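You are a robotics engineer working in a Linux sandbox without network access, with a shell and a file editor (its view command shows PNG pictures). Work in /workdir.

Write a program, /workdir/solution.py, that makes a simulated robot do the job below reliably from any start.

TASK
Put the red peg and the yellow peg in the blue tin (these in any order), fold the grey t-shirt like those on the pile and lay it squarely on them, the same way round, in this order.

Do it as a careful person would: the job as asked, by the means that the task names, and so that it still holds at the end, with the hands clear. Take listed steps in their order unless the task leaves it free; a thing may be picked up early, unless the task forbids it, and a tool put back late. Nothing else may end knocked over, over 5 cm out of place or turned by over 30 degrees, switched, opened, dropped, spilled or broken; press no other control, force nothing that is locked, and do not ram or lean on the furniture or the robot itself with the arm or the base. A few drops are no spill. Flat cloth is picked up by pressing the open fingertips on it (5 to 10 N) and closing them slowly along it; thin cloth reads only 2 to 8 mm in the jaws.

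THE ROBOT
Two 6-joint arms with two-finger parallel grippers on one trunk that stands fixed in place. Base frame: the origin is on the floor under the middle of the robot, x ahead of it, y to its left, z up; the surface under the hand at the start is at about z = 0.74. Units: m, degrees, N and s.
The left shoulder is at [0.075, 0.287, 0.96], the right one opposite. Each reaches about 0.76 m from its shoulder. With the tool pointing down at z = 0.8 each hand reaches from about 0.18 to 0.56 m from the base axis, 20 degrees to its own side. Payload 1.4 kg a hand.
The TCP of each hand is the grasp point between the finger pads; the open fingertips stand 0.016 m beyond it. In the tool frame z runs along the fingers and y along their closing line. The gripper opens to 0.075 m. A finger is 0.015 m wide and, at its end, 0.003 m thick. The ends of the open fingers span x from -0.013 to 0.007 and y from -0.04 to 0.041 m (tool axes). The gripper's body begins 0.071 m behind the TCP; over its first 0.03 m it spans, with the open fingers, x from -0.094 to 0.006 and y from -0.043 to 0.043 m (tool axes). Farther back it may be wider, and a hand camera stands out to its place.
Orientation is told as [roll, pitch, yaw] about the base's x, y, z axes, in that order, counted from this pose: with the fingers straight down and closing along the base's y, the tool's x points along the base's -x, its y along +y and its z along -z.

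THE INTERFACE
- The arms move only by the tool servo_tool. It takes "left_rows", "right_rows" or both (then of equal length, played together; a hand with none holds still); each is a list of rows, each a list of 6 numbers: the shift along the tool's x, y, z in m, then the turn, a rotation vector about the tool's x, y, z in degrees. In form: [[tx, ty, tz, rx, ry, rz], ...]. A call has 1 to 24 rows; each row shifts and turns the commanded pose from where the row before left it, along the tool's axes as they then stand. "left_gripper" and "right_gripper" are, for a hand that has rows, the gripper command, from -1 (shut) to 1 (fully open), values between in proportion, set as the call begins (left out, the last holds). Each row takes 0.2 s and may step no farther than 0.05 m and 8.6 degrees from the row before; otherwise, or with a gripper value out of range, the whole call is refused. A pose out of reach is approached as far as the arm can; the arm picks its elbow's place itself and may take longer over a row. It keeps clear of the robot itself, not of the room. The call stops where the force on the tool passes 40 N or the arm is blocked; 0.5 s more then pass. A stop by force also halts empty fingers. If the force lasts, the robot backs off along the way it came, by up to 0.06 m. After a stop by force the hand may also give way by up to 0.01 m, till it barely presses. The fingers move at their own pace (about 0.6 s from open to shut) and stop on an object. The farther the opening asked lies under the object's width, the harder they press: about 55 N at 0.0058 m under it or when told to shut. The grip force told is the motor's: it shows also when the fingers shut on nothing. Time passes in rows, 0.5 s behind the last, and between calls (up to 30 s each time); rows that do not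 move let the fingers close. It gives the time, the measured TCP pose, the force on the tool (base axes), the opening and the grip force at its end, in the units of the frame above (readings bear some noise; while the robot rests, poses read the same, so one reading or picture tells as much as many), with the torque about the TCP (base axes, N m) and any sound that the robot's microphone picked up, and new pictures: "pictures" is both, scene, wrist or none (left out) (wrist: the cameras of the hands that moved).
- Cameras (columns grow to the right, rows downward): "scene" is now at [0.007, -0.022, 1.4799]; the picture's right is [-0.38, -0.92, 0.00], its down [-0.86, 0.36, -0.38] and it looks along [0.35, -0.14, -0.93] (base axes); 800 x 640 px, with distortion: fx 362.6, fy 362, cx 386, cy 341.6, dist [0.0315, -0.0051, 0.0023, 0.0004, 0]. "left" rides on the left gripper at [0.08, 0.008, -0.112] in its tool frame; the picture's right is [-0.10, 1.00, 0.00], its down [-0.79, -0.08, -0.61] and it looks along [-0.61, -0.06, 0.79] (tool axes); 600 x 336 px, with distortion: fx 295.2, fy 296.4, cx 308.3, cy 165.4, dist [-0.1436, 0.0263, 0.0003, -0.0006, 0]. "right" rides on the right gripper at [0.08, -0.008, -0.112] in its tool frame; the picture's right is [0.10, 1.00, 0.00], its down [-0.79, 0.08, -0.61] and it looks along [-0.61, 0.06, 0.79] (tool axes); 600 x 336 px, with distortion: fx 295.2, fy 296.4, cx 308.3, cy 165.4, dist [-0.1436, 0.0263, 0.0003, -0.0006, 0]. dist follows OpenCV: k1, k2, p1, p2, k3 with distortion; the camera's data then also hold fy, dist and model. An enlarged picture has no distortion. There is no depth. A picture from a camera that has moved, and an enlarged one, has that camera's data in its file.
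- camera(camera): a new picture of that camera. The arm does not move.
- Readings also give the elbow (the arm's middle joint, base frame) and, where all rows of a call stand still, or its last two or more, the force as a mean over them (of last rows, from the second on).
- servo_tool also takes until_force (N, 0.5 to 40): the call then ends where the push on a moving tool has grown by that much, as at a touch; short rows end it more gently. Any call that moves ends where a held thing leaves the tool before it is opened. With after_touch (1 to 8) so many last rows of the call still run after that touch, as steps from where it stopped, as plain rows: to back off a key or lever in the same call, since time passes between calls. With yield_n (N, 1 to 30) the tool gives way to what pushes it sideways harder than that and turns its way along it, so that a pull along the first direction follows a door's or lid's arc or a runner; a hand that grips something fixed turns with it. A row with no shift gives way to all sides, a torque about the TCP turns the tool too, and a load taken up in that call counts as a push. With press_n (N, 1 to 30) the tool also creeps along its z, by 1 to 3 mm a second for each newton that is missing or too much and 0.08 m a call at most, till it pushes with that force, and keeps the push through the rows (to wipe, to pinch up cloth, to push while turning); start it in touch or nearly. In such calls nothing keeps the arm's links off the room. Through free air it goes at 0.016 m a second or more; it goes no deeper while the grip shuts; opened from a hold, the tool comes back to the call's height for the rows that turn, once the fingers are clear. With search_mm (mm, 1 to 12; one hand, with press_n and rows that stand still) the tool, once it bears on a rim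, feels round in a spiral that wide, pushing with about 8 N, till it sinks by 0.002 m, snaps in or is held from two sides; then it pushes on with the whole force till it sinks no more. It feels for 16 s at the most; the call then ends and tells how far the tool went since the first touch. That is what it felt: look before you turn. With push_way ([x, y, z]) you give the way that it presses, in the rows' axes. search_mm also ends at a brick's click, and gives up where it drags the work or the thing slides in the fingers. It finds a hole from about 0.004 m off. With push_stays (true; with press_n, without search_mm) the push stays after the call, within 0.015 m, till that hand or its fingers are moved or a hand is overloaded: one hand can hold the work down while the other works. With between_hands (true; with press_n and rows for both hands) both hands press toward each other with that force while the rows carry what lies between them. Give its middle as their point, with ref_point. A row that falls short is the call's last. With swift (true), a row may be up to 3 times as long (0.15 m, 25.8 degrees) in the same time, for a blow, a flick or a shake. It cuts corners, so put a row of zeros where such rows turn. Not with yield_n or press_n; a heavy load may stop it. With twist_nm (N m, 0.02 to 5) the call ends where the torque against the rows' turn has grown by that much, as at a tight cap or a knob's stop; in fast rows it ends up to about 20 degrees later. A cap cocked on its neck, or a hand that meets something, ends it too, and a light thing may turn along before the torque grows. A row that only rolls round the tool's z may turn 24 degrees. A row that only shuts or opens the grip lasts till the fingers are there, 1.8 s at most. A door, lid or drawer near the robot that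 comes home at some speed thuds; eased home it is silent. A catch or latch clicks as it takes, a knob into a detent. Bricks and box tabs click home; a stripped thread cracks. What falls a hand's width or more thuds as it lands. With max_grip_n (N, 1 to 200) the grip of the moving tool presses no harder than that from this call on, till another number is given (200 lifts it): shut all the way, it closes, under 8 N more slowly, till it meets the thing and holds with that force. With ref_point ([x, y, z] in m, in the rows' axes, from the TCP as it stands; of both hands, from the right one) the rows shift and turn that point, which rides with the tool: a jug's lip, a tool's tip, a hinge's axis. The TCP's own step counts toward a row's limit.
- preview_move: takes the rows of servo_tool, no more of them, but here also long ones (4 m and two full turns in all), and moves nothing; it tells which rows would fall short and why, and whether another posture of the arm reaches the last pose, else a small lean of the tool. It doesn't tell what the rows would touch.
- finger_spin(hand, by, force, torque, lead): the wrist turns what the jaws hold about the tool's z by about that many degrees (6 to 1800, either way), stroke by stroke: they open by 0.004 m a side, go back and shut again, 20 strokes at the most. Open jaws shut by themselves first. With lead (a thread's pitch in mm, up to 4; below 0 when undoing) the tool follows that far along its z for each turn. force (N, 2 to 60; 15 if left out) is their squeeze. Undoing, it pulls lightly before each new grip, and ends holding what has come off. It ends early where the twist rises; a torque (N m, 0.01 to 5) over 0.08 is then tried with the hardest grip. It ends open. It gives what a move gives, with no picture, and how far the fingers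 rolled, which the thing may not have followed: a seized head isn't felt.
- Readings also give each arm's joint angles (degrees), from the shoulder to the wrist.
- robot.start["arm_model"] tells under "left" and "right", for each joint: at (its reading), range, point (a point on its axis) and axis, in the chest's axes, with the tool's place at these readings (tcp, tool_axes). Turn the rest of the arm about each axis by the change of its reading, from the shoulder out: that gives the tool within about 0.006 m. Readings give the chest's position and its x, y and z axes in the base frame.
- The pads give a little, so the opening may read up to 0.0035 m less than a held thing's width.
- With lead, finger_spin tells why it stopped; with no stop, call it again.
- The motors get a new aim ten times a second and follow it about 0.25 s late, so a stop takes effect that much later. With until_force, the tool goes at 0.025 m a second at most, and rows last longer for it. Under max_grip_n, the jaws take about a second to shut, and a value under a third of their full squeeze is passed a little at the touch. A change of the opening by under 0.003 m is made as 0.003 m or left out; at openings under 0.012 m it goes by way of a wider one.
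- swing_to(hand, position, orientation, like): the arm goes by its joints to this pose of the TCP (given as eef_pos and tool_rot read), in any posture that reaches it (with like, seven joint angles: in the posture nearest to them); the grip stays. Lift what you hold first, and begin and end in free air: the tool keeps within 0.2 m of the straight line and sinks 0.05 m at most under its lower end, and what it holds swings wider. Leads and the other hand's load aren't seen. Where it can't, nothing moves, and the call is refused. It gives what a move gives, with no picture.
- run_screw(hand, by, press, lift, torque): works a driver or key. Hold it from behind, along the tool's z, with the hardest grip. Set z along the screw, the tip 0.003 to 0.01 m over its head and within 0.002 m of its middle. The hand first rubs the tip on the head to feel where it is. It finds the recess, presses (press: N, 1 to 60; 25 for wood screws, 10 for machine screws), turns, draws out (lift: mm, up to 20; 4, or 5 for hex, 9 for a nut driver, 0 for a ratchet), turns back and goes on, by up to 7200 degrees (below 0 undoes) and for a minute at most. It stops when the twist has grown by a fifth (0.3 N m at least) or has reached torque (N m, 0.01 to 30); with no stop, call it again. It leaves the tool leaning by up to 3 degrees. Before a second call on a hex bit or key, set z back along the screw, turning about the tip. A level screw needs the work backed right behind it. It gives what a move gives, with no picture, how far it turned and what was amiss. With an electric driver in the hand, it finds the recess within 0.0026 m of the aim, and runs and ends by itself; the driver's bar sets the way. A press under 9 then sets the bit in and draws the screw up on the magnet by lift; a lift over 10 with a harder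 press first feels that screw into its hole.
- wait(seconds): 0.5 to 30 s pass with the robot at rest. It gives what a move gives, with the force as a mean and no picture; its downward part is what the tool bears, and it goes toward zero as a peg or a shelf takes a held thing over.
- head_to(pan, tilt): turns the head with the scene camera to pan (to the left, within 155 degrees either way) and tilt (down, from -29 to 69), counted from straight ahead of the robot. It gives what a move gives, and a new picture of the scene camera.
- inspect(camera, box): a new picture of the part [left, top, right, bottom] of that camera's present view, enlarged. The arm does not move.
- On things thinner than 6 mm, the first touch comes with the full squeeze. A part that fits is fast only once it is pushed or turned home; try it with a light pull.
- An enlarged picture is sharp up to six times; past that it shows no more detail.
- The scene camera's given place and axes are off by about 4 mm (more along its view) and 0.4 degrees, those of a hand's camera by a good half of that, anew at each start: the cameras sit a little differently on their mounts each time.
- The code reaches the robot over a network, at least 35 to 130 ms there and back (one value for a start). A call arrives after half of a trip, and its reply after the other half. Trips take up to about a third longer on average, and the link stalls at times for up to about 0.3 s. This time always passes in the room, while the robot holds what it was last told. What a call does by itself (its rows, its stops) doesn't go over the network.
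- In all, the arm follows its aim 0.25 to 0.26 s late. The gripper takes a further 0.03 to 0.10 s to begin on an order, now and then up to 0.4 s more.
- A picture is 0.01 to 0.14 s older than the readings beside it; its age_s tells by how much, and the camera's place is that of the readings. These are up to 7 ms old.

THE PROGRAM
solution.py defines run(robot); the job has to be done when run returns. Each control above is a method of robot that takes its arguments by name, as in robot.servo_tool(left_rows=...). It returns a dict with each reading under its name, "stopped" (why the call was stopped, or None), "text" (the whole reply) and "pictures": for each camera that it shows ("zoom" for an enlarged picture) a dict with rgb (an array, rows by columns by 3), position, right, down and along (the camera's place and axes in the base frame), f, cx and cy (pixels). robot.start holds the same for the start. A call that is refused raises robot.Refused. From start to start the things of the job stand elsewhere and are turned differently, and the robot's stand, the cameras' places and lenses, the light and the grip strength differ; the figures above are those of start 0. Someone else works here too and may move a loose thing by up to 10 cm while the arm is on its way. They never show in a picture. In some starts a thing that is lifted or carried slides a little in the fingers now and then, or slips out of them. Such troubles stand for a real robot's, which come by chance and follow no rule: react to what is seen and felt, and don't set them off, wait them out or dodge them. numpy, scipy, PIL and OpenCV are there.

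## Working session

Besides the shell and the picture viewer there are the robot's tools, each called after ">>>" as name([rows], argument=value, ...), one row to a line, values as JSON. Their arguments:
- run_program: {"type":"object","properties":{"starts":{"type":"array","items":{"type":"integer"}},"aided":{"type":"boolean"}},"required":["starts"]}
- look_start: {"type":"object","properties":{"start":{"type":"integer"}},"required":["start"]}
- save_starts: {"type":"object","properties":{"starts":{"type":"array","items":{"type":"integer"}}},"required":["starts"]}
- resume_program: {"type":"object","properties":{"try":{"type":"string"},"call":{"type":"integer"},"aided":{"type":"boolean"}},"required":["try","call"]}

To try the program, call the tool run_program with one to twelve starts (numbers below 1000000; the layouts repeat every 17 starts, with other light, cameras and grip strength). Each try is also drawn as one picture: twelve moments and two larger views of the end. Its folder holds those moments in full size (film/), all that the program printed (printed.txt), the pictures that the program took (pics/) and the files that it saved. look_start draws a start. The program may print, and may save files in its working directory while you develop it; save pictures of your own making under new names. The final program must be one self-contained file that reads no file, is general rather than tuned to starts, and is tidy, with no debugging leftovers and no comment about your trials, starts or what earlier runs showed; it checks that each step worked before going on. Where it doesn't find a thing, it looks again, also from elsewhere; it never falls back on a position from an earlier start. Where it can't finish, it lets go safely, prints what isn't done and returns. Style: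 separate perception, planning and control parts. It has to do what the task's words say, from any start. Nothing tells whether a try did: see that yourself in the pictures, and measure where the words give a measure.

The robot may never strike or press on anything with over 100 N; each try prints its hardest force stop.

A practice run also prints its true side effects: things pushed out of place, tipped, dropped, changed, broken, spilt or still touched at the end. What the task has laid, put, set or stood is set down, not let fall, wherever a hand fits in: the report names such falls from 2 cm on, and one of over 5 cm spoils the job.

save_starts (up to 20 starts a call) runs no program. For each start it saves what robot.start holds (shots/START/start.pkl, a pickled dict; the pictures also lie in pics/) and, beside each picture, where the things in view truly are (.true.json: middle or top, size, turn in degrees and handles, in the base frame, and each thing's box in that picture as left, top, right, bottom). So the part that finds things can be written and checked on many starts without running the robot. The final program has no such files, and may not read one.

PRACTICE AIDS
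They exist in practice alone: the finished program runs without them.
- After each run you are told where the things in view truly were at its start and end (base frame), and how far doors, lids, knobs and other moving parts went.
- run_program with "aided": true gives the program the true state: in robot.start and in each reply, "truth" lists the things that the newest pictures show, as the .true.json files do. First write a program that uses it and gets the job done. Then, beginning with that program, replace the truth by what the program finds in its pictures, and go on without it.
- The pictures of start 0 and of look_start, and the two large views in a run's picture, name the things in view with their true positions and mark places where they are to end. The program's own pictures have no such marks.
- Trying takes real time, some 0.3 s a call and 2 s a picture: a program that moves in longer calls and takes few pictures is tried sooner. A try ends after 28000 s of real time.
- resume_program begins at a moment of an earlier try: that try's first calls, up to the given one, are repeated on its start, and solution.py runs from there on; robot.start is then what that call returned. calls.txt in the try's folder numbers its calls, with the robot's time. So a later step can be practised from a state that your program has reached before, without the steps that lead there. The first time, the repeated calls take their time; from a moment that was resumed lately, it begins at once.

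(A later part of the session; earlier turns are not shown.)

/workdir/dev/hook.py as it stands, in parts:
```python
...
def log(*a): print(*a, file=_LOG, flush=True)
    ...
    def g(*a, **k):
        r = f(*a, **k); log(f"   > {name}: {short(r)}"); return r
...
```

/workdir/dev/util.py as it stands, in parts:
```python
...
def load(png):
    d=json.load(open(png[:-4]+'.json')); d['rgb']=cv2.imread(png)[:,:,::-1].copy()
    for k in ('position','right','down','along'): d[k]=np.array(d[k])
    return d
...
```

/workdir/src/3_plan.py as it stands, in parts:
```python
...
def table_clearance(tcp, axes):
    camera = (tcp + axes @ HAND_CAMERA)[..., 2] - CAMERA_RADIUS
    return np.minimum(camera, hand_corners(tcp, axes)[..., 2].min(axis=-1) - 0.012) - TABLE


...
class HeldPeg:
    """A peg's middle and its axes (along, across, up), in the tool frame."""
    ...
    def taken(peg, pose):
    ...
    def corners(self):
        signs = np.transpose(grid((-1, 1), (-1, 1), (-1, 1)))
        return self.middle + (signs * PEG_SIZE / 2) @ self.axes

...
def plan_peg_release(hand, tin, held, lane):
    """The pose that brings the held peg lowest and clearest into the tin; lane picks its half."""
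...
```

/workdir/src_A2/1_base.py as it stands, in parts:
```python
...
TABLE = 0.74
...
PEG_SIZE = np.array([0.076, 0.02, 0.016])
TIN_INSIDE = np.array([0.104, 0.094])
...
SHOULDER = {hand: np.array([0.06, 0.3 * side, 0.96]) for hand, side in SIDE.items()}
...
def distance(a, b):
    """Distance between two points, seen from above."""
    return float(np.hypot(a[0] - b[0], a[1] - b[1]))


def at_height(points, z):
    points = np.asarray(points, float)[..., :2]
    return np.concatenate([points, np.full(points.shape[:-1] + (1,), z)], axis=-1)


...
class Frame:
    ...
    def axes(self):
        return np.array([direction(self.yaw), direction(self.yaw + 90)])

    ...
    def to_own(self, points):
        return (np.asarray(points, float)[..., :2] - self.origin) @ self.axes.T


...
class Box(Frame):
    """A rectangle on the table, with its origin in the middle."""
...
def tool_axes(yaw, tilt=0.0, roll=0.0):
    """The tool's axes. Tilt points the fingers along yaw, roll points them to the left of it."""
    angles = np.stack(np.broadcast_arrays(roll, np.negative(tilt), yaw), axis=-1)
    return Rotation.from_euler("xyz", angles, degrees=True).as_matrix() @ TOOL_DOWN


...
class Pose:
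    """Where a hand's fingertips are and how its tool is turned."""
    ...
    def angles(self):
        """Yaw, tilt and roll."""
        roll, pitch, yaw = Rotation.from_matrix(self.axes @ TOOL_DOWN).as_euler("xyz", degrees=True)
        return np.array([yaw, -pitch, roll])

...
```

View /workdir/tmp/a.png

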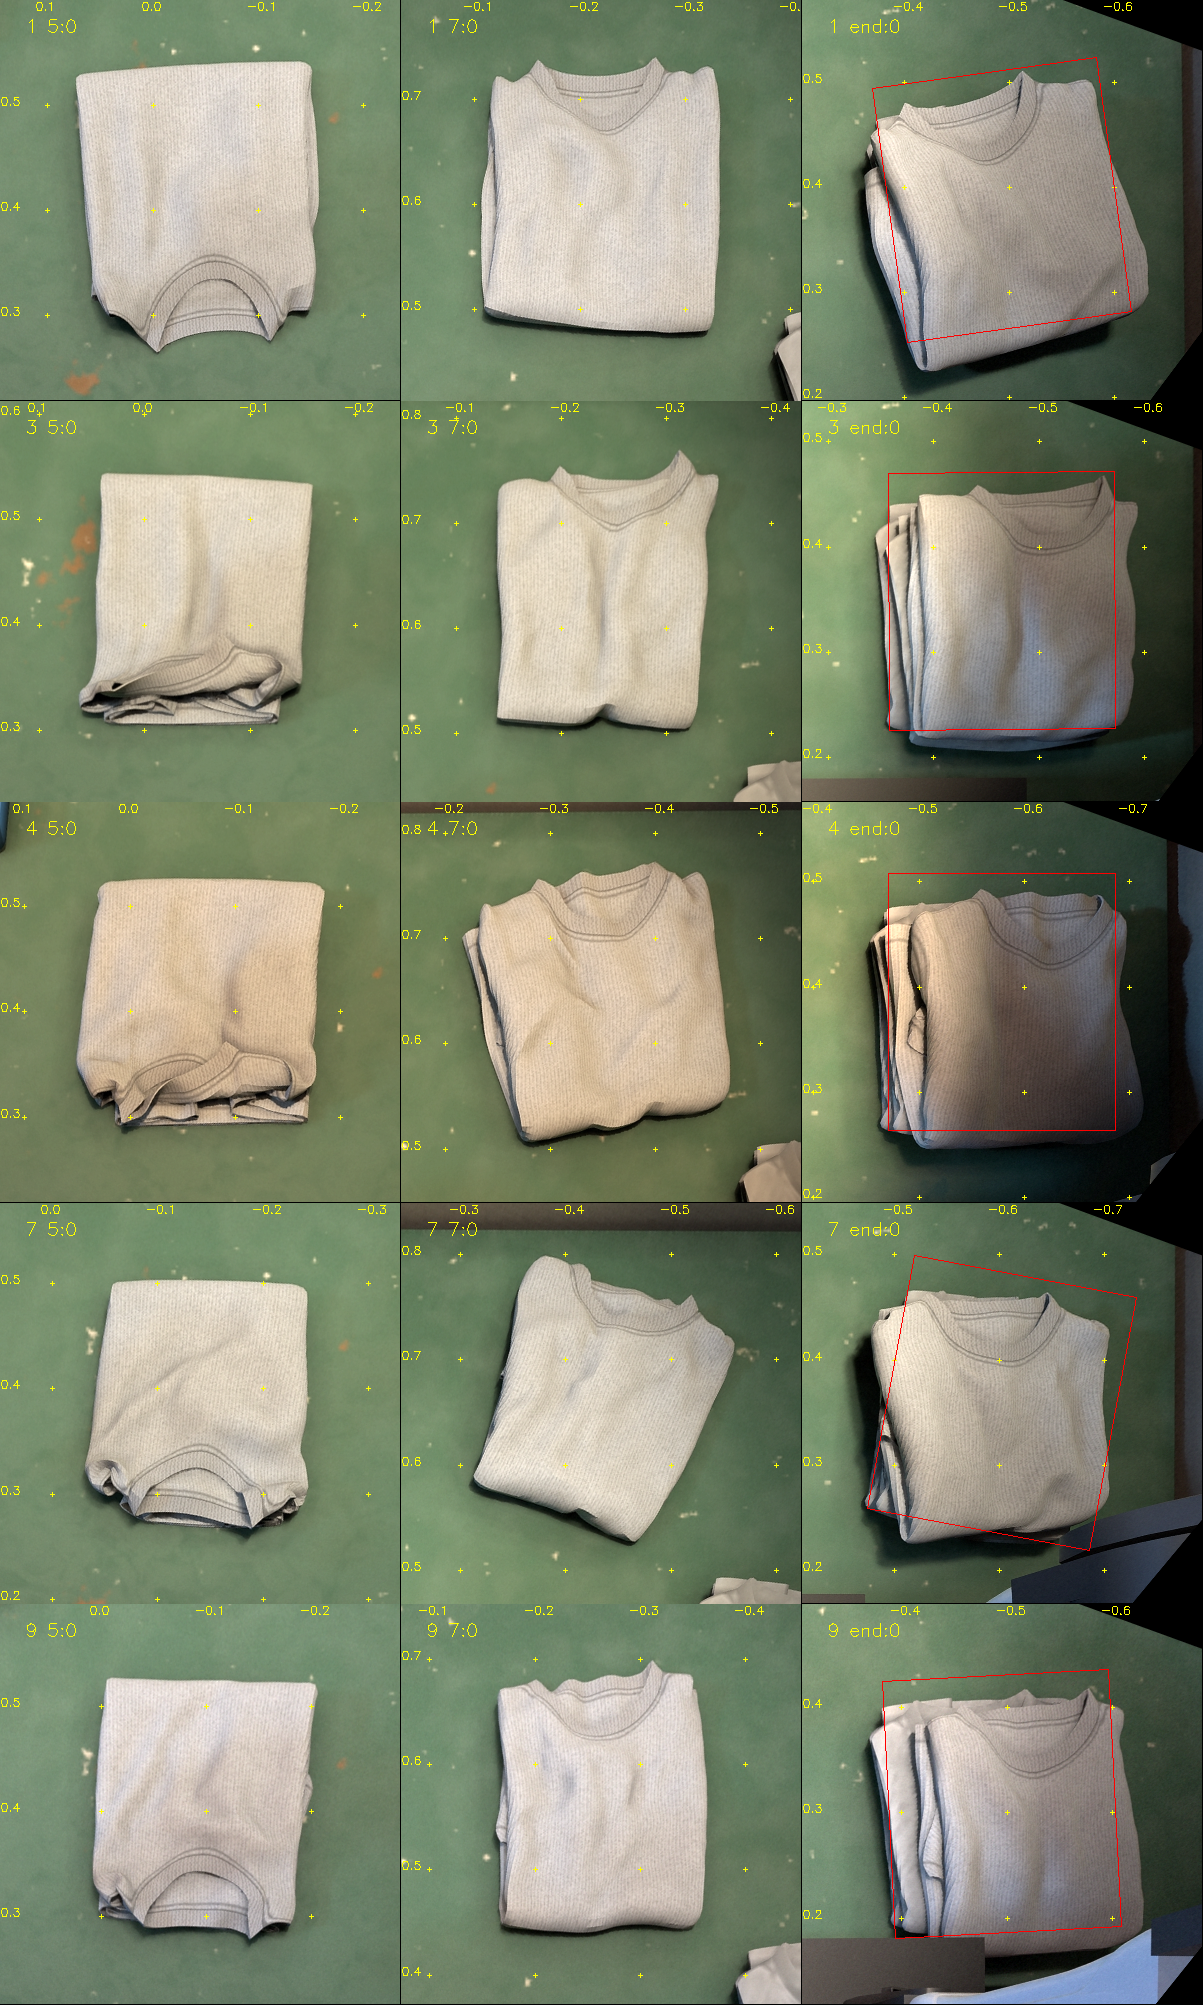

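```bash
cd /workdir && python - <<'E'
import json,glob,re
import numpy as np
np.set_printoptions(precision=1,suppress=True,linewidth=200)
for s in range(17):
  d=json.load(open(f'shots/{s}/pics/000_scene.true.json'))
  n=[t for t in d['things'] if 'pile' in t['name'] or 'fold' in t['name']]
  if n and s in(0,3,7): print(s,n)
for s in (0,1,2,3,4,5,7,8,9):
  d={t['name']:t for t in json.load(open(f'shots/{s}/pics/000_scene.true.json'))['things']}
  L=open(f'runs/033_start{s}/log.txt').read()
  m=re.search(r'tin=Box\(\[\s*(\S+)\s+(\S+?)\s*\]',L); t=np.array([float(m[1]),float(m[2])])
  m=re.findall(r'find_flat_shirt: \(Frame\(\[\s*(\S+)\s+(\S+?)\s*\],([-\d.]+)',L)[-1]; h=np.array([float(x) for x in m])
  oc=np.array(d['grey t-shirt']['own_corners']); tt=d.get('peg tin')
  print(s,'tin',tt and (t-tt['top'][:2])*1000,'hem',(h[:2]-oc[:2,:2].mean(0))*1000,h[2])
# pinch readings
rows=[]
for f in glob.glob('runs/03[1-3]_start*/log.txt'):
  L=open(f).read().split('\n'); prev=False
  for l in L:
    m=re.match(r'\s*\d+\s+\S+ servo ([lr])1 .* w(\S+) g(\d+)( P)?',l)
    if m and not m[4] and prev and float(m[2])<10: rows.append((float(m[2]),int(m[3])))
    prev=bool(m and m[4])
print(sorted(rows))
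E
grep -n -B3 -A8 "meet the robot" runs/033_start2/log.txt | cut -c1-260 | head -40
```

```text
0 [{'name': 'folded grey t-shirt', 'centre': [0.317, -0.538, 0.771], 'size': [0.215, 0.244, 0.021], 'yaw': -91.0, 'tilt': 0, 'foot_top_z': [0.761, 0.781], 'box': [487, 218, 560, 316]}]
7 [{'name': 'folded grey t-shirt', 'centre': [0.359, -0.607, 0.771], 'size': [0.215, 0.244, 0.021], 'yaw': -99.0, 'tilt': 0, 'foot_top_z': [0.761, 0.781], 'box': [570, 253, 607, 302]}, {'name': 'folded grey t-shirt', 'centre': [0.367, -0.623, 0.75], 'size': [0.215, 0.244, 0.021], 'yaw': -101.0, 'tilt': 0, 'foot_top_z': [0.738, 0.762], 'box': [570, 287, 603, 303]}]
0 tin [-2.1 -8.2] hem [ 0.4 -6.7] -0.1
1 tin [-3.9  8.1] hem [-2.6  7.7] 0.2
2 tin [13.  -3.6] hem [ 9.8 -1.8] -0.4
3 tin [4.7 4.9] hem [13.4 -3.5] 0.3
4 tin [-7.7 -6.5] hem [-3.  -6.6] 0.3
5 tin [-7.5  6.7] hem [5.6 2.3] 0.1
7 tin [-8.7  3.4] hem [0.6 3.1] -0.2
8 tin [-3.4  3.8] hem [-0.8  7.4] -0.2
9 tin [2.7 3.9] hem [ 7.2 -0.2] 0.3
[(0.0, 38), (0.0, 39), (0.0, 39), (0.0, 40), (0.0, 41), (0.0, 41), (0.0, 42), (0.0, 42), (0.0, 42), (0.0, 43), (0.0, 45), (0.0, 45), (0.0, 46), (0.0, 46), (0.5, 56), (0.9, 51), (1.2, 59), (1.3, 2), (1.4, 4), (1.4, 59), (1.7, 1), (1.7, 59), (1.8, 2), (1.8, 4), (1.8, 52), (1.8, 58), (1.9, 59), (2.0, 51), (2.1, 54), (2.1, 59), (2.3, 52), (2.3, 55), (2.4, 7), (2.4, 8), (2.4, 59), (2.5, 55), (2.5, 59), (2.6, 11), (2.6, 52), (2.7, 5), (2.7, 7), (2.7, 9), (2.7, 10), (2.7, 10), (2.7, 11), (2.7, 50), (2.7, 54), (2.9, 7), (2.9, 59), (3.0, 11), (3.0, 54), (3.0, 54), (3.1, 7), (3.1, 14), (3.1, 52), (3.1, 59), (3.2, 5), (3.2, 8), (3.2, 9), (3.2, 10), (3.2, 15), (3.2, 59), (3.3, 6), (3.3, 11), (3.4, 6), (3.4, 7), (3.4, 7), (3.4, 7), (3.4, 9), (3.4, 9), (3.4, 14), (3.4, 21), (3.5, 7), (3.5, 10), (3.5, 10), (3.5, 11),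 (3.5, 14), (3.5, 22), (3.5, 25), (3.6, 9), (3.6, 9), (3.6, 10), (3.6, 12), (3.6, 16), (3.7, 7), (3.7, 8), (3.7, 10), (3.7, 10), (3.7, 17), (3.7, 18), (3.8, 5), (3.8, 7), (3.8, 11), (3.8, 15), (3.8, 17), (3.8, 18), (3.8, 20), (3.8, 59), (3.9, 8), (3.9, 8), (3.9, 17), (3.9, 20), (3.9, 54), (4.0, 8), (4.0, 16), (4.1, 8), (4.1, 59), (4.2, 13), (4.2, 13), (4.3, 10), (4.3, 12), (4.3, 13), (4.4, 12), (4.4, 12), (4.4, 55), (4.6, 8), (4.6, 9), (4.9, 50), (5.0, 8), (5.0, 54), (5.6, 53), (6.0, 29), (6.1, 23), (6.2, 27), (6.5, 22), (6.5, 27)]
105- 65  104.8 servo l5 [ 0.597 -0.065  0.759] [-30.  40.   2.] F[-4.  4.  2.] w3.8 g15 r5 [0.253 0.007 0.75 ] [ 6. -5. 49.] F[ 1. -3. 11.] w3.8 g20 
106-      d l[  2.  10. -11.] r[ 2. 10.  3.]
107- 66  105.5 servo l1 [ 0.595 -0.073  0.763] [-30.  41.   1.] F[ 5. -3. -1.] w3.8 g15 r1 [0.253 0.007 0.75 ] [ 6. -5. 49.] F[ 2. -0.  8.] w3.8 g20 
108:      ! right hand out of reach, approached as far as the arm can: row 1 (row 1: the arm would meet the robot's body; short by 0.004 m and 2.0 degrees)
109-      d l[-0.  2. -7.] r[2. 9. 4.]
110- 67  106.5 servo l1 [ 0.593 -0.076  0.764] [-30.  42.  -0.] F[ 5. -3. -1.] w27.6 g0 r1 [0.253 0.012 0.758] [ 7. -4. 51.] F[ 1.  2. 13.] w26.9 g0 
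111- 68  107.3 servo l4 [ 0.599 -0.102  0.784] [-31.  45.  -1.] F[-4.  3.  0.] w27.6 g0 r4 [0.253 0.006 0.759] [ 7. -4. 50.] F[2. 2. 8.] w26.9 g0 
112:      ! right hand out of reach, approached as far as the arm can: row 1 (row 1: the arm would meet the robot's body; short by 0.014 m and 0.0 degrees)
113- 69  108.0 servo l3 [ 0.594 -0.098  0.792] [-31.  43.  -0.] F[ 5. -3. -1.] w27.6 g0 r3 [0.253 0.005 0.759] [ 6. -4. 50.] F[0. 2. 7.] w26.9 g0 
114:      ! right hand out of reach, approached as far as the arm can: row 1 (row 1: the arm would meet the robot's body; short by 0.021 m and 0.0 degrees)
115-      d l[  1.  -3. -41.] r[  1.  14. -67.]
116-SETBACK the left hand did not get where it was sent
117-== end; after call 69; tin=Box([0.7569 0.1254],-12.4,[0.104 0.094]) shirt=Frame([ 0.23  -0.045],0.0) bundle=None pile=None
118- 70  108.8 servo l24 [ 0.593 -0.098  0.815] [-31.  44.  -0.] F[ 1. -1. -1.] w27.6 g0 r24 [0.253 0.004 0.759] [ 6. -4. 49.] F[1. 4. 7.] w26.9 g0 
119:      ! right hand out of reach, approached as far as the arm can: row 1 (row 1: the arm would meet the robot's body; short by 0.029 m and 0.0 degrees)
120- 71  114.1 servo l24 [0.268 0.414 0.989] [19. 12.  1.] F[1. 0. 0.] w27.6 g0 r24 [ 0.089 -0.559  0.994] [-86.  16.   4.] F[ 1. -1.  2.] w27.6 g0 
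121- 72  115.1 servo l2 [0.244 0.415 0.995] [21. 10.  1.] F[ 0. -1. -2.] w27.6 g0 r2 [ 0.056 -0.559  0.996] [-90.  16.   2.] F[ 0.  1. -2.] w27.6 g0 
122-      d l[-6. -5. 10.] r[-14.  11.  31.]
```

```bash
cd /workdir && python - <<'E'
import json,glob,re
import numpy as np
for s in range(17):
  out=[]
  for f in glob.glob(f'shots/{s}/pics/*.true.json'):
    d=json.load(open(f))
    out+=[(t['centre'],t['yaw']) for t in d['things'] if 'fold' in t['name']]
  print(s,out)
E
ls runs/033_start1/pics | head -8; cat runs/033_start1/printed.txt; tail -5 runs/033_start1/calls.txt | cut -c1-300; ls runs/033_start1/pics/*.true.json | wc -l
```

```text
0 [([0.317, -0.538, 0.771], -91.0), ([0.317, -0.538, 0.771], -91.0), ([0.317, -0.538, 0.771], -91.0)]
1 []
2 [([0.404, -0.501, 0.771], -93.0), ([0.404, -0.501, 0.771], -93.0), ([0.404, -0.501, 0.771], -93.0)]
3 []
4 []
5 [([0.39, -0.578, 0.771], -89.0), ([0.39, -0.578, 0.771], -89.0), ([0.39, -0.578, 0.771], -89.0)]
6 []
7 [([0.359, -0.607, 0.771], -99.0), ([0.367, -0.623, 0.75], -101.0), ([0.359, -0.607, 0.771], -99.0), ([0.367, -0.623, 0.75], -101.0), ([0.359, -0.607, 0.771], -99.0), ([0.367, -0.623, 0.75], -101.0)]
8 []
9 [([0.304, -0.494, 0.771], -85.0), ([0.317, -0.498, 0.75], -88.0), ([0.304, -0.494, 0.771], -85.0), ([0.317, -0.498, 0.75], -88.0), ([0.304, -0.494, 0.771], -85.0), ([0.317, -0.498, 0.75], -88.0)]
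10 [([0.322, -0.505, 0.771], -80.0), ([0.322, -0.505, 0.771], -80.0), ([0.322, -0.505, 0.771], -80.0)]
11 []
12 []
13 []
14 [([0.33, -0.564, 0.771], -76.0), ([0.344, -0.562, 0.75], -78.0), ([0.33, -0.564, 0.771], -76.0), ([0.344, -0.562, 0.75], -78.0), ([0.33, -0.564, 0.771], -76.0), ([0.344, -0.562, 0.75], -78.0)]
15 []
16 []
000_left.json
000_left.png
000_right.json
000_right.png
000_scene.json
000_scene.png
004_scene.json
004_scene.png
177 338.0 s servo_tool
178 343.6 s servo_tool
179 345.0 s servo_tool
180 347.8 s servo_tool
181 347.9 s inspect
0ls: cannot access 'runs/033_start1/pics/*.true.json': No such file or directory
```

```bash
cd /workdir && python dev/widths.py '033_start*'; grep -h plan_work_place runs/033_start*/log.txt; python dev/stages.py '033_start*' 0.28 0.00135 3:0 4:0 6
```

```text
  0 off [-1. -3.]  1.5 left [81. 88. 92. 96. 96.] strip [192. 196. 197. 203. 203.] mid [-3.  0.  1. -1. -5.]
  1 off [  5. -17.]  3.2 left [ 97. 104. 108. 111. 110.] strip [212. 223. 212. 207. 204.] mid [-1. -3.  2. -1. -7.] 5:254x219 6:247x218 7:242x221
  2
  3 off [-9. -6.]  1.5 left [ 82.  90.  97. 102. 103.] strip [169. 186. 205. 205. 209.] mid [ 5.  3.  2. -2. -6.] 5:235x198 6:234x191 7:234x195
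  4 off [-3.  2.]  0.4 left [ 93.  93.  96. 102. 102.] strip [185. 175. 193. 212. 212.] mid [ -7.   5.   1.  -8. -17.] 5:232x219 6:233x213 7:234x226
  5 off [ -5. -14.]  2.5 left [89. 93. 95. 97. 97.] strip [190. 198. 197. 202. 206.] mid [ 1.  0.  0. -1. -4.]
  7 off [-9.  2.]  0.1 left [ 72.  83.  96. 105. 111.] strip [151. 152. 182. 207. 215.] mid [  0.  -0. -12. -24. -28.] 5:231x198 6:222x198 7:222x194
  8 off [  8. -25.]  4.2 left [104. 109. 113. 116. 113.] strip [248. 239. 227. 224. 216.] mid [-3. -2.  2. -1. -6.]
  9 off [-6.  2.] -0.3 left [ 97. 103. 105. 108. 111.] strip [180. 187. 196. 200. 201.] mid [-1.  1. -1. -1. -1.] 5:234x197 6:236x193 7:237x194
   > plan_work_place: Frame([ 0.23 -0.03],0.0)
   > plan_work_place: Frame([0.23 0.  ],0.0)
   > plan_work_place: Frame([ 0.23  -0.045],0.0)
   > plan_work_place: Frame([0.23 0.  ],0.0)
   > plan_work_place: Frame([ 0.23 -0.02],0.0)
   > plan_work_place: Frame([ 0.23  -0.005],0.0)
   > plan_work_place: Frame([ 0.23  -0.115],0.0)
   > plan_work_place: Frame([0.2632 0.    ],0.0)
   > plan_work_place: Frame([ 0.23 -0.06],0.0)
```

View /workdir/tmp/a.png

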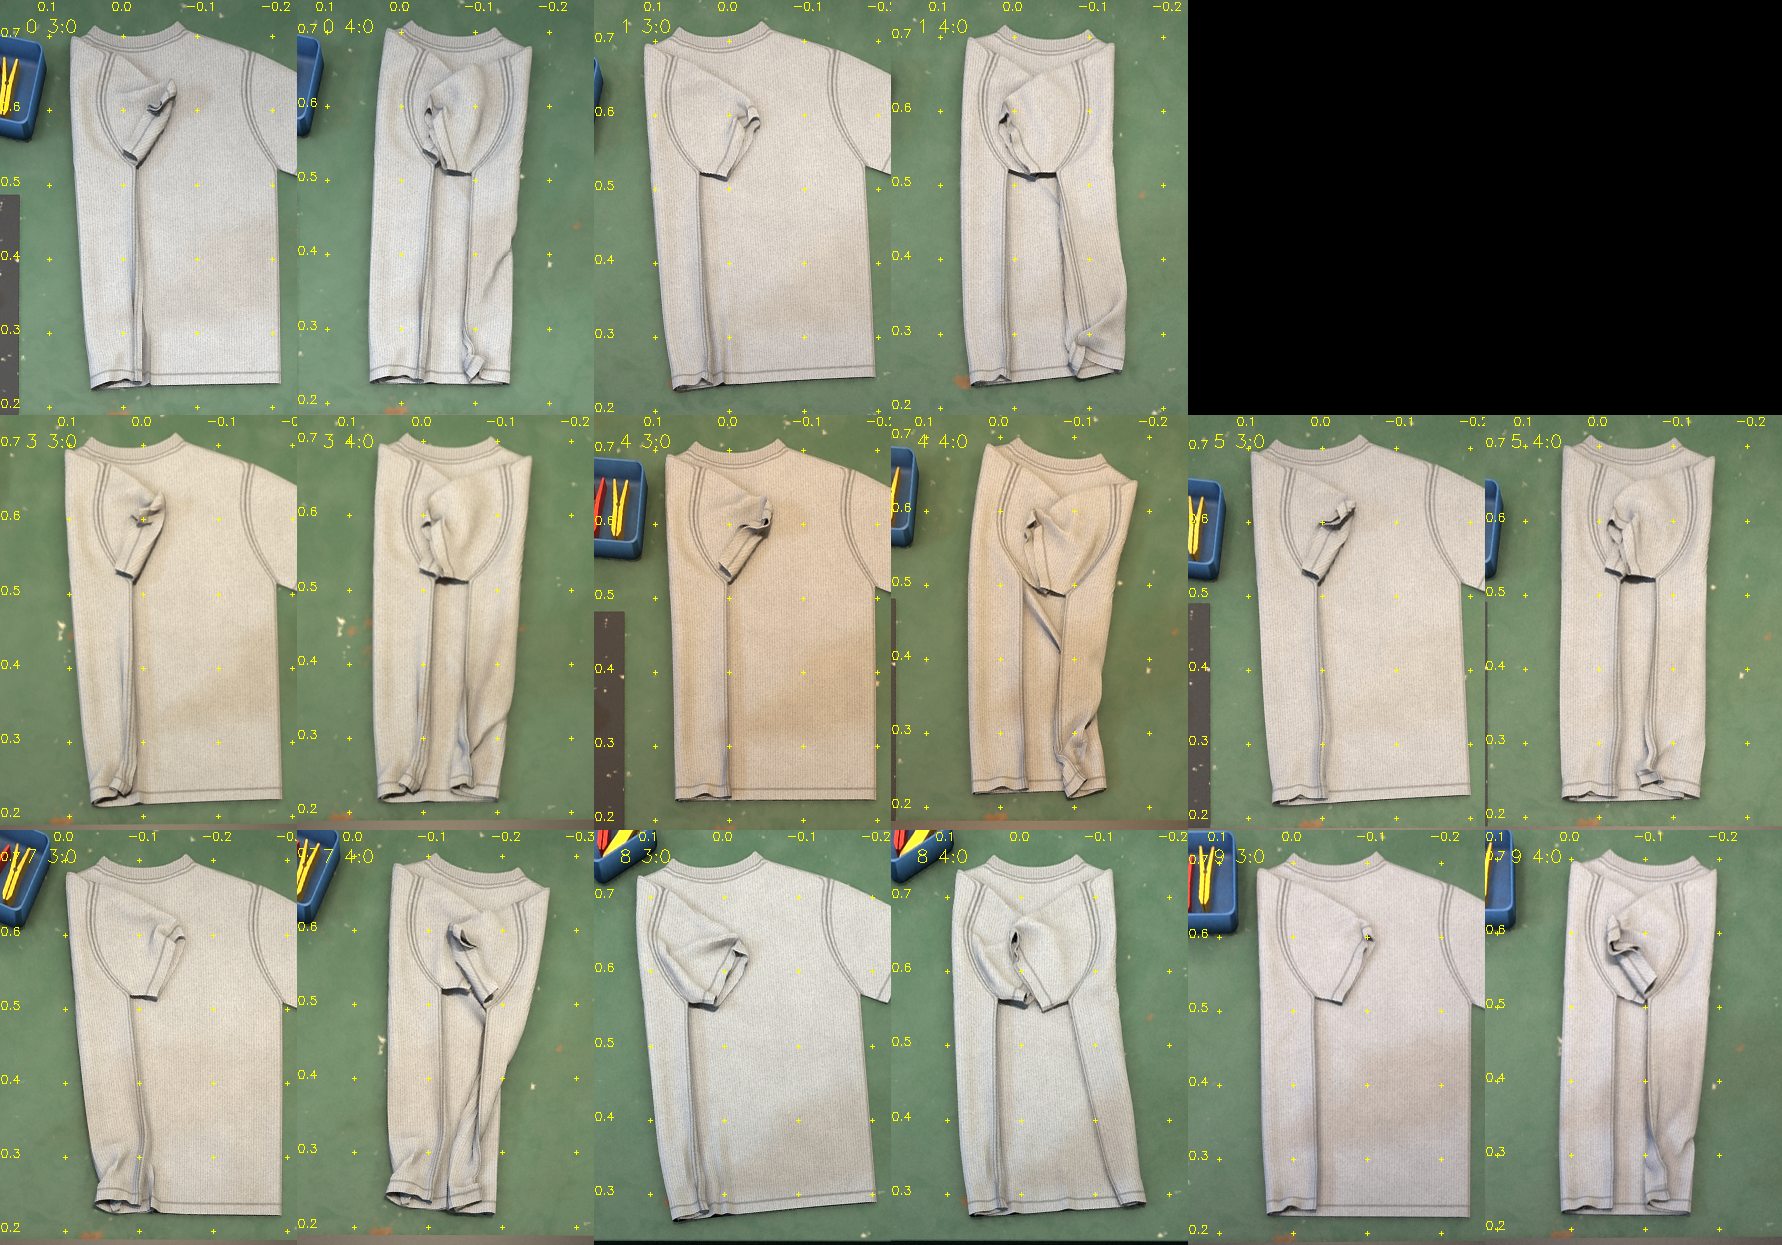

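```bash
cd /workdir && cat > dev/pinches.py <<'E'
import glob,re,sys
import numpy as np
np.set_printoptions(precision=0,suppress=True,linewidth=200)
rows=[]
for f in sorted(glob.glob(f'/workdir/runs/{sys.argv[1]}/log.txt')):
  L=open(f).read().split('\n'); prev=None; fit=None; step=None; first=None
  for l in L:
    if l.startswith('=='): step=l.split()[1]
    m=re.search(r'> fit \[(.*?)\] \[(.*?)\] (\d+) (\S+)',l)
    if m: fit=(np.array(m[1].split(),float),np.array(m[2].split(),float),m[4]); first=None
    m=re.match(r'\s*\d+\s+\S+ servo ([lr])\d+ \[(.*?)\] \[(.*?)\] F\[.*?\] w(\S+) g(\d+)( P)?',l)
    if not m: continue
    ang=np.array(m[3].split(),float)
    if m[6] and first is None: first=ang
    if not m[6] and prev and float(m[4])<10 and step in '2347' and fit is not None:
      y=np.radians(first[0]); fw=np.array([np.cos(y),np.sin(y),0])
      rows.append((step,m[1],f.split('/')[-2][-9:],first,fit[0],round(fit[1]@fw,1),round(fit[1]@np.cross(fw,[0,0,1]),1),round(fit[1][2],1),fit[2],float(m[4]),int(m[5])))
    prev=bool(m[6])
for r in sorted(rows,key=lambda r:r[:3]): print(*r)
E
python dev/pinches.py '033_start*'
```

```text
2 l 33_start0 [-18.  20.  -0.] [  3. -10.  -0.] 1.1 -0.1 -2.2 1.0 3.2 15
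2 l 33_start1 [-18.  20.  -0.] [-4.  0. -1.] -1.3 0.2 2.3 0.72 3.8 5
2 l 33_start2 [-18.  22.  -0.] [ 6.  0. -0.] -0.1 -1.7 -1.4 1.0 3.8 15
2 l 33_start3 [-18.  21.  -0.] [ 1. -1.  5.] 3.0 -1.5 -1.1 0.99 3.6 9
2 l 33_start4 [-18.  20.  -0.] [-3. -9. -1.] -1.5 -0.7 1.0 0.95 3.5 10
2 l 33_start5 [-18.  20.  -0.] [1. 7. 0.] 2.3 -2.3 -0.5 0.97 3.5 10
2 l 33_start7 [-18.  21.  -0.] [-0. -8. -1.] -1.8 0.4 2.7 0.99 3.2 5
2 l 33_start8 [-18.  31.   0.] [ 4. -0. -5.] 1.3 -3.5 2.1 0.98 1.7 59
2 l 33_start9 [-18.  20.   0.] [-1.  4.  1.] -1.6 -0.5 1.7 0.99 3.4 14
2 r 33_start1 [ -1. -27.   0.] [-1. -3.  1.] -0.1 -0.1 -0.7 1.0 3.4 6
2 r 33_start2 [ -1. -26.   0.] [11.  1. -0.] 0.8 1.0 0.1 0.93 3.8 20
2 r 33_start3 [ -5. -27.   0.] [ 1. -2.  1.] 0.1 0.3 -0.1 0.59 3.9 8
2 r 33_start5 [ -0. -26.   0.] [-0. -2. -0.] -0.1 0.0 0.0 0.5 3.5 11
2 r 33_start7 [ -0. -26.   0.] [-0.  2.  1.] 0.4 -0.4 -0.4 0.37 2.7 54
2 r 33_start8 [ -0. -22.  -0.] [ 6. -4. -2.] -0.1 0.9 1.7 1.0 2.9 59
2 r 33_start9 [ -0. -26.  -0.] [ 2.  7. -1.] -0.4 -0.7 -0.8 0.94 4.3 12
3 l 33_start0 [-65.  33.  -0.] [-2.  3. -5.] 2.1 -2.4 -3.3 1.0 2.7 10
3 l 33_start1 [-59.  31.   0.] [-5.  9. -7.] -1.2 -2.9 5.0 1.0 2.7 5
3 l 33_start3 [-65.  27.  -0.] [ 7. 15. -8.] 2.8 -3.4 -2.2 0.99 3.9 20
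3 l 33_start4 [-65.  30.   1.] [-10.   4.  -0.] 0.9 -1.5 1.1 1.0 0.0 39
3 l 33_start4 [-65.  30.   1.] [-10.   4.  -0.] 0.9 -1.5 1.1 1.0 2.9 7
3 l 33_start5 [-65.  28.   0.] [  9.  13. -15.] 1.1 -3.5 -0.5 0.98 3.5 7
3 l 33_start7 [-85.  48.   0.] [ -5.   5. -10.] -2.0 -1.5 1.3 1.0 4.0 16
3 l 33_start8 [-50.  35.  -0.] [ 6. 18. -9.] 3.2 -3.3 2.0 1.0 1.3 2
3 l 33_start9 [-70.  37.   0.] [ 2.  7. -8.] -0.8 -2.5 0.1 1.0 4.3 10
3 r 33_start0 [18. 22.  0.] [-5. -9.  1.] 0.3 -0.0 -2.5 0.69 3.3 11
3 r 33_start1 [18. 22.  0.] [1. 8. 1.] -1.7 -0.9 -0.7 0.82 2.7 50
3 r 33_start3 [18. 21.  1.] [ 4. -1.  0.] -1.3 -0.7 -3.4 0.89 3.1 14
3 r 33_start4 [18. 22.  0.] [1. 5. 2.] 0.0 0.2 -0.4 0.76 2.0 51
3 r 33_start5 [18. 22.  1.] [-1.  6. -4.] -1.3 -1.6 -2.0 0.91 3.5 25
3 r 33_start7 [18. 22.  0.] [-2. 12. -1.] -3.3 -1.2 -1.3 0.77 3.7 10
3 r 33_start8 [18. 29.  0.] [-0.  4. -2.] -3.2 -0.9 1.6 0.81 1.9 59
3 r 33_start9 [18. 22. -0.] [4. 5. 3.] -0.3 0.0 -3.1 0.22 3.6 16
4 l 33_start0 [-54.  44.  -5.] [-6. -5. -0.] 5.7 -0.8 -1.2 0.84 3.9 8
4 l 33_start1 [-48.  39.  -5.] [-2.  5. -9.] -2.0 -2.6 1.6 0.85 3.8 11
4 l 33_start3 [-52.  39.  -5.] [ -4.   3. -15.] 3.0 -3.9 -0.3 0.91 2.6 52
4 l 33_start4 [-43.  39.  -5.] [-7. -4. -3.] 2.2 -0.3 -0.3 0.75 4.6 9
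4 l 33_start5 [-41.  35.  -5.] [ -4.   2. -13.] 4.1 -7.4 -1.0 0.52 1.8 58
4 l 33_start7 [-63.  49.  -5.] [-4. -0. -3.] 0.6 -1.0 -0.1 0.81 3.7 18
4 l 33_start8 [-65.  34.  -6.] [-6.  3. -9.] 2.2 -4.0 -0.7 0.88 3.2 59
4 l 33_start9 [-65.  45.  -5.] [-0.  3. -3.] 0.5 0.0 -0.1 0.95 3.1 59
4 r 33_start0 [52. 25.  5.] [ 0. -2. -0.] -0.2 -1.0 -0.5 0.61 0.0 42
4 r 33_start0 [52. 25.  5.] [ 0. -2. -0.] -0.2 -1.0 -0.5 0.61 0.0 41
4 r 33_start0 [52. 25.  5.] [ 0. -2. -0.] -0.2 -1.0 -0.5 0.61 0.0 43
4 r 33_start1 [53. 35.  5.] [-3.  1. -5.] -1.1 -1.4 0.9 0.59 4.2 13
4 r 33_start3 [53. 31.  5.] [-5. -3. -8.] 0.6 -1.8 0.5 0.59 3.1 52
4 r 33_start4 [42. 25.  5.] [-3. -2. -5.] -1.8 -1.2 0.0 0.64 0.9 51
4 r 33_start5 [44. 26.  6.] [-6. -3. -8.] -1.0 -2.0 0.4 0.73 3.5 22
4 r 33_start7 [73. 25.  4.] [-3. -1. -3.] -0.8 -0.8 0.7 0.75 3.7 17
4 r 33_start8 [69. 41.  5.] [-17.   5.  -3.] -2.9 -0.9 1.7 0.97 2.7 10
4 r 33_start9 [71. 30.  4.] [-10.  10.  -0.] -1.8 -1.9 2.8 0.79 3.8 59
7 r 33_start1 [-50.  10.   7.] [-6.  1. -4.] -0.3 -0.7 -0.5 0.86 6.5 27
7 r 33_start3 [-51.  10.   7.] [ 3. -2. -1.] -0.8 0.8 -3.7 0.86 6.2 27
7 r 33_start4 [-36.  10.   7.] [-3. -6. -2.] -0.7 0.4 0.4 1.0 4.9 50
7 r 33_start7 [-68.  10.   7.] [-6.  0. -7.] -1.7 0.5 -1.4 0.79 5.0 54
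7 r 33_start9 [-49.  10.   7.] [ 6. -2.  2.] -0.2 0.9 -1.3 1.0 6.0 29
```

```bash
cd /workdir && grep -h "left the tool" runs/03*/log.txt | cut -c1-250 | head; sed -n '/== 3/,/== 4/p' runs/033_start8/log.txt | grep -v "^      d" | tail -12 | cut -c1-230; sed -n '/== 0/,/== 1/p' runs/033_start8/log.txt | grep -v "^      d" | tail -14 | cut -c1-200
```

```text
164  304.0 servo r1 [ 0.448 -0.109  0.75 ] [84. 26. 10.] F[ 1. -1.  6.] w11.0 g5 P stopped in row 1 (right hand): the held thing left the tool; the commanded pose is now the measured one
SETBACK a move was stopped (stopped in row 1 (right hand): the held thing left the tool; the commanded pose is now the measured one)
148  270.3 servo l16 [0.271 0.025 0.769] [-87.  23.   2.] F[ 1. -1. -0.] w0.6 g0 r16 [ 0.271 -0.142  0.765] [98. 33. -1.] F[ 2. -0. -1.] w2.4 g55 stopped in row 5 (left hand): the held thing left the tool; the commanded pose is now the measured one
 83  129.0 servo r3 [ 0.665 -0.264  0.757] [18. 29. -1.] F[-5.  0.  0.] w39.7 g0 
 84  129.9 servo r2 [ 0.66  -0.263  0.75 ] [18. 28. -0.] F[ 6. -0. -0.] w39.7 g0 
 85  131.3 servo r4 [ 0.662 -0.261  0.744] [18. 29.  0.] F[-1. -2.  7.] w39.7 g0 P 
 86  132.2 servo r2 [ 0.662 -0.261  0.744] [18. 29.  0.] F[-7. -1.  7.] w39.7 g0 P 
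 87  134.1 servo r1 [ 0.665 -0.257  0.744] [18. 30.  1.] F[-6. -0.  7.] w12.2 g0 P 
 88  135.2 servo r1 [ 0.665 -0.257  0.744] [18. 30.  1.] F[-6.  0.  7.] w1.9 g59 
 89  140.9 servo l24 [ 0.303 -0.11   0.771] [ 16.  -5. -29.] F[ 2. -1. -2.] w0.9 g0 r24 [ 0.628 -0.027  0.812] [25. 36. -0.] F[-0. -0.  1.] w1.7 g59 
 90  142.3 servo l4 [ 0.301 -0.101  0.753] [ 34. -15. -27.] F[ 0. -0.  1.] w0.9 g0 r4 [ 0.626 -0.001  0.76 ] [29. 37.  0.] F[ 0. -0.  1.] w1.7 g59 
 91  143.0 servo l1 [ 0.308 -0.108  0.758] [ 36. -15. -29.] F[ 0. -0.  0.] w0.9 g0 r1 [0.632 0.008 0.766] [30. 40. -0.] F[ 3.  2. -1.] w1.7 g59 
 92  144.0 servo l1 [ 0.311 -0.111  0.76 ] [ 36. -15. -30.] F[0. 0. 1.] w27.9 g0 r1 [0.632 0.009 0.765] [30. 40.  0.] F[ 4.  2. -2.] w27.7 g0 
 93  145.4 servo l4 [ 0.315 -0.092  0.825] [ 37. -15. -31.] F[-1. -1. -2.] w27.9 g0 r4 [0.628 0.032 0.832] [32. 44. -0.] F[ 2.  1. -1.] w27.7 g0 
== 4 fold its shoulders over; after call 93; tin=Box([0.7938 0.1589],32.5,[0.104 0.094]) shirt=Frame([ 0.2636 -0.0602],4.2) bundle=Box([ 0.5015 -0.0425],4.2,[0.477 0.215]) pile=None
 12   16.5 servo l1 [0.433 0.119 0.745] [-103.   30.    0.] F[ 2. -0.  1.] w14.8 g59 
 13   21.2 servo l20 [0.669 0.173 0.819] [-6. 58. -0.] F[-3.  1.  1.] w14.8 g59 
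 14    0.0 camer pic:left 
   > tin_from_hand: Box([0.8061 0.1448],29.8,[0.104 0.094])
 15   23.0 servo l5 [0.788 0.15  0.821] [ 0. 67. -2.] F[-3.  1.  0.] w14.8 g60 
 16   24.2 servo l3 [0.772 0.151 0.781] [-3. 62.  1.] F[-4.  2.  1.] w14.8 g59 
 17   25.0 servo l1 [0.778 0.15  0.788] [-2. 63.  1.] F[-6.  1.  1.] w14.8 g59 
 18   25.9 servo l1 [0.779 0.149 0.789] [-2. 64.  0.] F[ 3. -1.  1.] w27.0 g0 
 19   26.7 servo l1 [0.771 0.149 0.809] [-2. 64.  0.] F[ 4. -1. -0.] w27.0 g0 
 20   29.4 servo l11 [0.668 0.175 0.876] [-4. 59. -1.] F[ 4. -2. -1.] w27.0 g0 
 21   33.6 servo l18 [0.257 0.425 0.981] [20. 12. -1.] F[2. 0. 1.] w27.0 g0 
 22    0.0 inspe pic:zoom 
 23    0.0 inspe pic:zoom 
== 1 put the yellow peg in the tin; after call 23; tin=Box([0.7936 0.1588],32.4,[0.104 0.094]) shirt=None bundle=None pile=None
```

```bash
cd /workdir && cp -r src src_B && cat > tmp/pegfar.py <<'E'
import glob,json
for f in sorted(glob.glob('/workdir/src/[1-3]_*.py')): exec(open(f).read())
np.set_printoptions(precision=3,suppress=True)
for s in range(17):
    d={t['name']:t for t in json.load(open(f'/workdir/shots/{s}/pics/000_scene.true.json'))['things']}
    t=d['peg tin']; print(s,round(distance(t['top'],SHOULDER['left']),3),end='; ')
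print()
for s in (8,2):
  d={t['name']:t for t in json.load(open(f'/workdir/shots/{s}/pics/000_scene.true.json'))['things']}
  t=d['peg tin']; tin=Box(np.array(t['top'][:2]),t['yaw']+90,TIN_INSIDE)
  for tilt,fm in ((30,0.022),(36,0.022),(40,0.022),(40,0.026),(44,0.026),(30,0.026)):
    peg=Box(np.array([0.45,0.12]),0.,PEG_SIZE[:2]); ax=tool_axes(0,tilt); f=ax[:,2]
    pose=Pose(at_height(peg.origin-[fm,0]+f[:2]*0.005/-f[2],TABLE+0.004),ax); held=HeldPeg.taken(peg,pose)
    r=plan_peg_release('left',tin,held,1); c=r.tcp+held.corners@r.axes.T
    print(s,tilt,fm,'clear',round(table_clearance(pose.tcp,ax),3),r.tip,r.angles.round(),'mid',(c[:,2].mean()-0.752).round(3),'low',(c[:,2].min()-0.744).round(3),tin.to_own(c.mean(0)))
E
python tmp/pegfar.py
```

```text
0 0.582; 1 0.564; 2 0.705; 3 0.595; 4 0.577; 5 0.54; 6 0.599; 7 0.666; 8 0.751; 9 0.628; 10 0.581; 11 0.678; 12 0.615; 13 0.648; 14 0.579; 15 0.652; 16 0.573; 
8 30 0.022 clear 0.043 [0.771 0.159 0.777] [ 9. 64.  0.] mid 0.043 low 0.023 [-0.005  0.011]
8 36 0.022 clear 0.03 [0.77  0.159 0.777] [ 9. 64.  0.] mid 0.04 low 0.024 [-0.005  0.011]
8 40 0.022 clear 0.02 [0.77  0.159 0.777] [ 9. 64.  0.] mid 0.039 low 0.024 [-0.005  0.011]
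8 40 0.026 clear 0.02 [0.766 0.158 0.771] [ 9. 62.  0.] mid 0.034 low 0.02 [-0.005  0.011]
8 44 0.026 clear 0.01 [0.766 0.158 0.771] [ 9. 62.  0.] mid 0.032 low 0.021 [-0.005  0.011]
8 30 0.026 clear 0.043 [0.772 0.162 0.766] [-6. 60.  0.] mid 0.034 low 0.016 [-0.001  0.006]
2 30 0.022 clear 0.043 [0.725 0.15  0.755] [-14.  48.  -0.] mid 0.015 low 0.004 [-0.004  0.016]
2 36 0.022 clear 0.03 [0.725 0.15  0.755] [-14.  48.  -0.] mid 0.012 low 0.005 [-0.004  0.016]
2 40 0.022 clear 0.02 [0.726 0.15  0.755] [-14.  48.  -0.] mid 0.01 low 0.005 [-0.004  0.016]
2 40 0.026 clear 0.02 [0.722 0.151 0.758] [-14.  46.   0.] mid 0.013 low 0.009 [-0.004  0.016]
2 44 0.026 clear 0.01 [0.722 0.151 0.754] [-14.  46.   0.] mid 0.007 low 0.006 [-0.004  0.016]
2 30 0.026 clear 0.043 [0.721 0.151 0.758] [-14.  46.   0.] mid 0.019 low 0.009 [-0.004  0.016]
```

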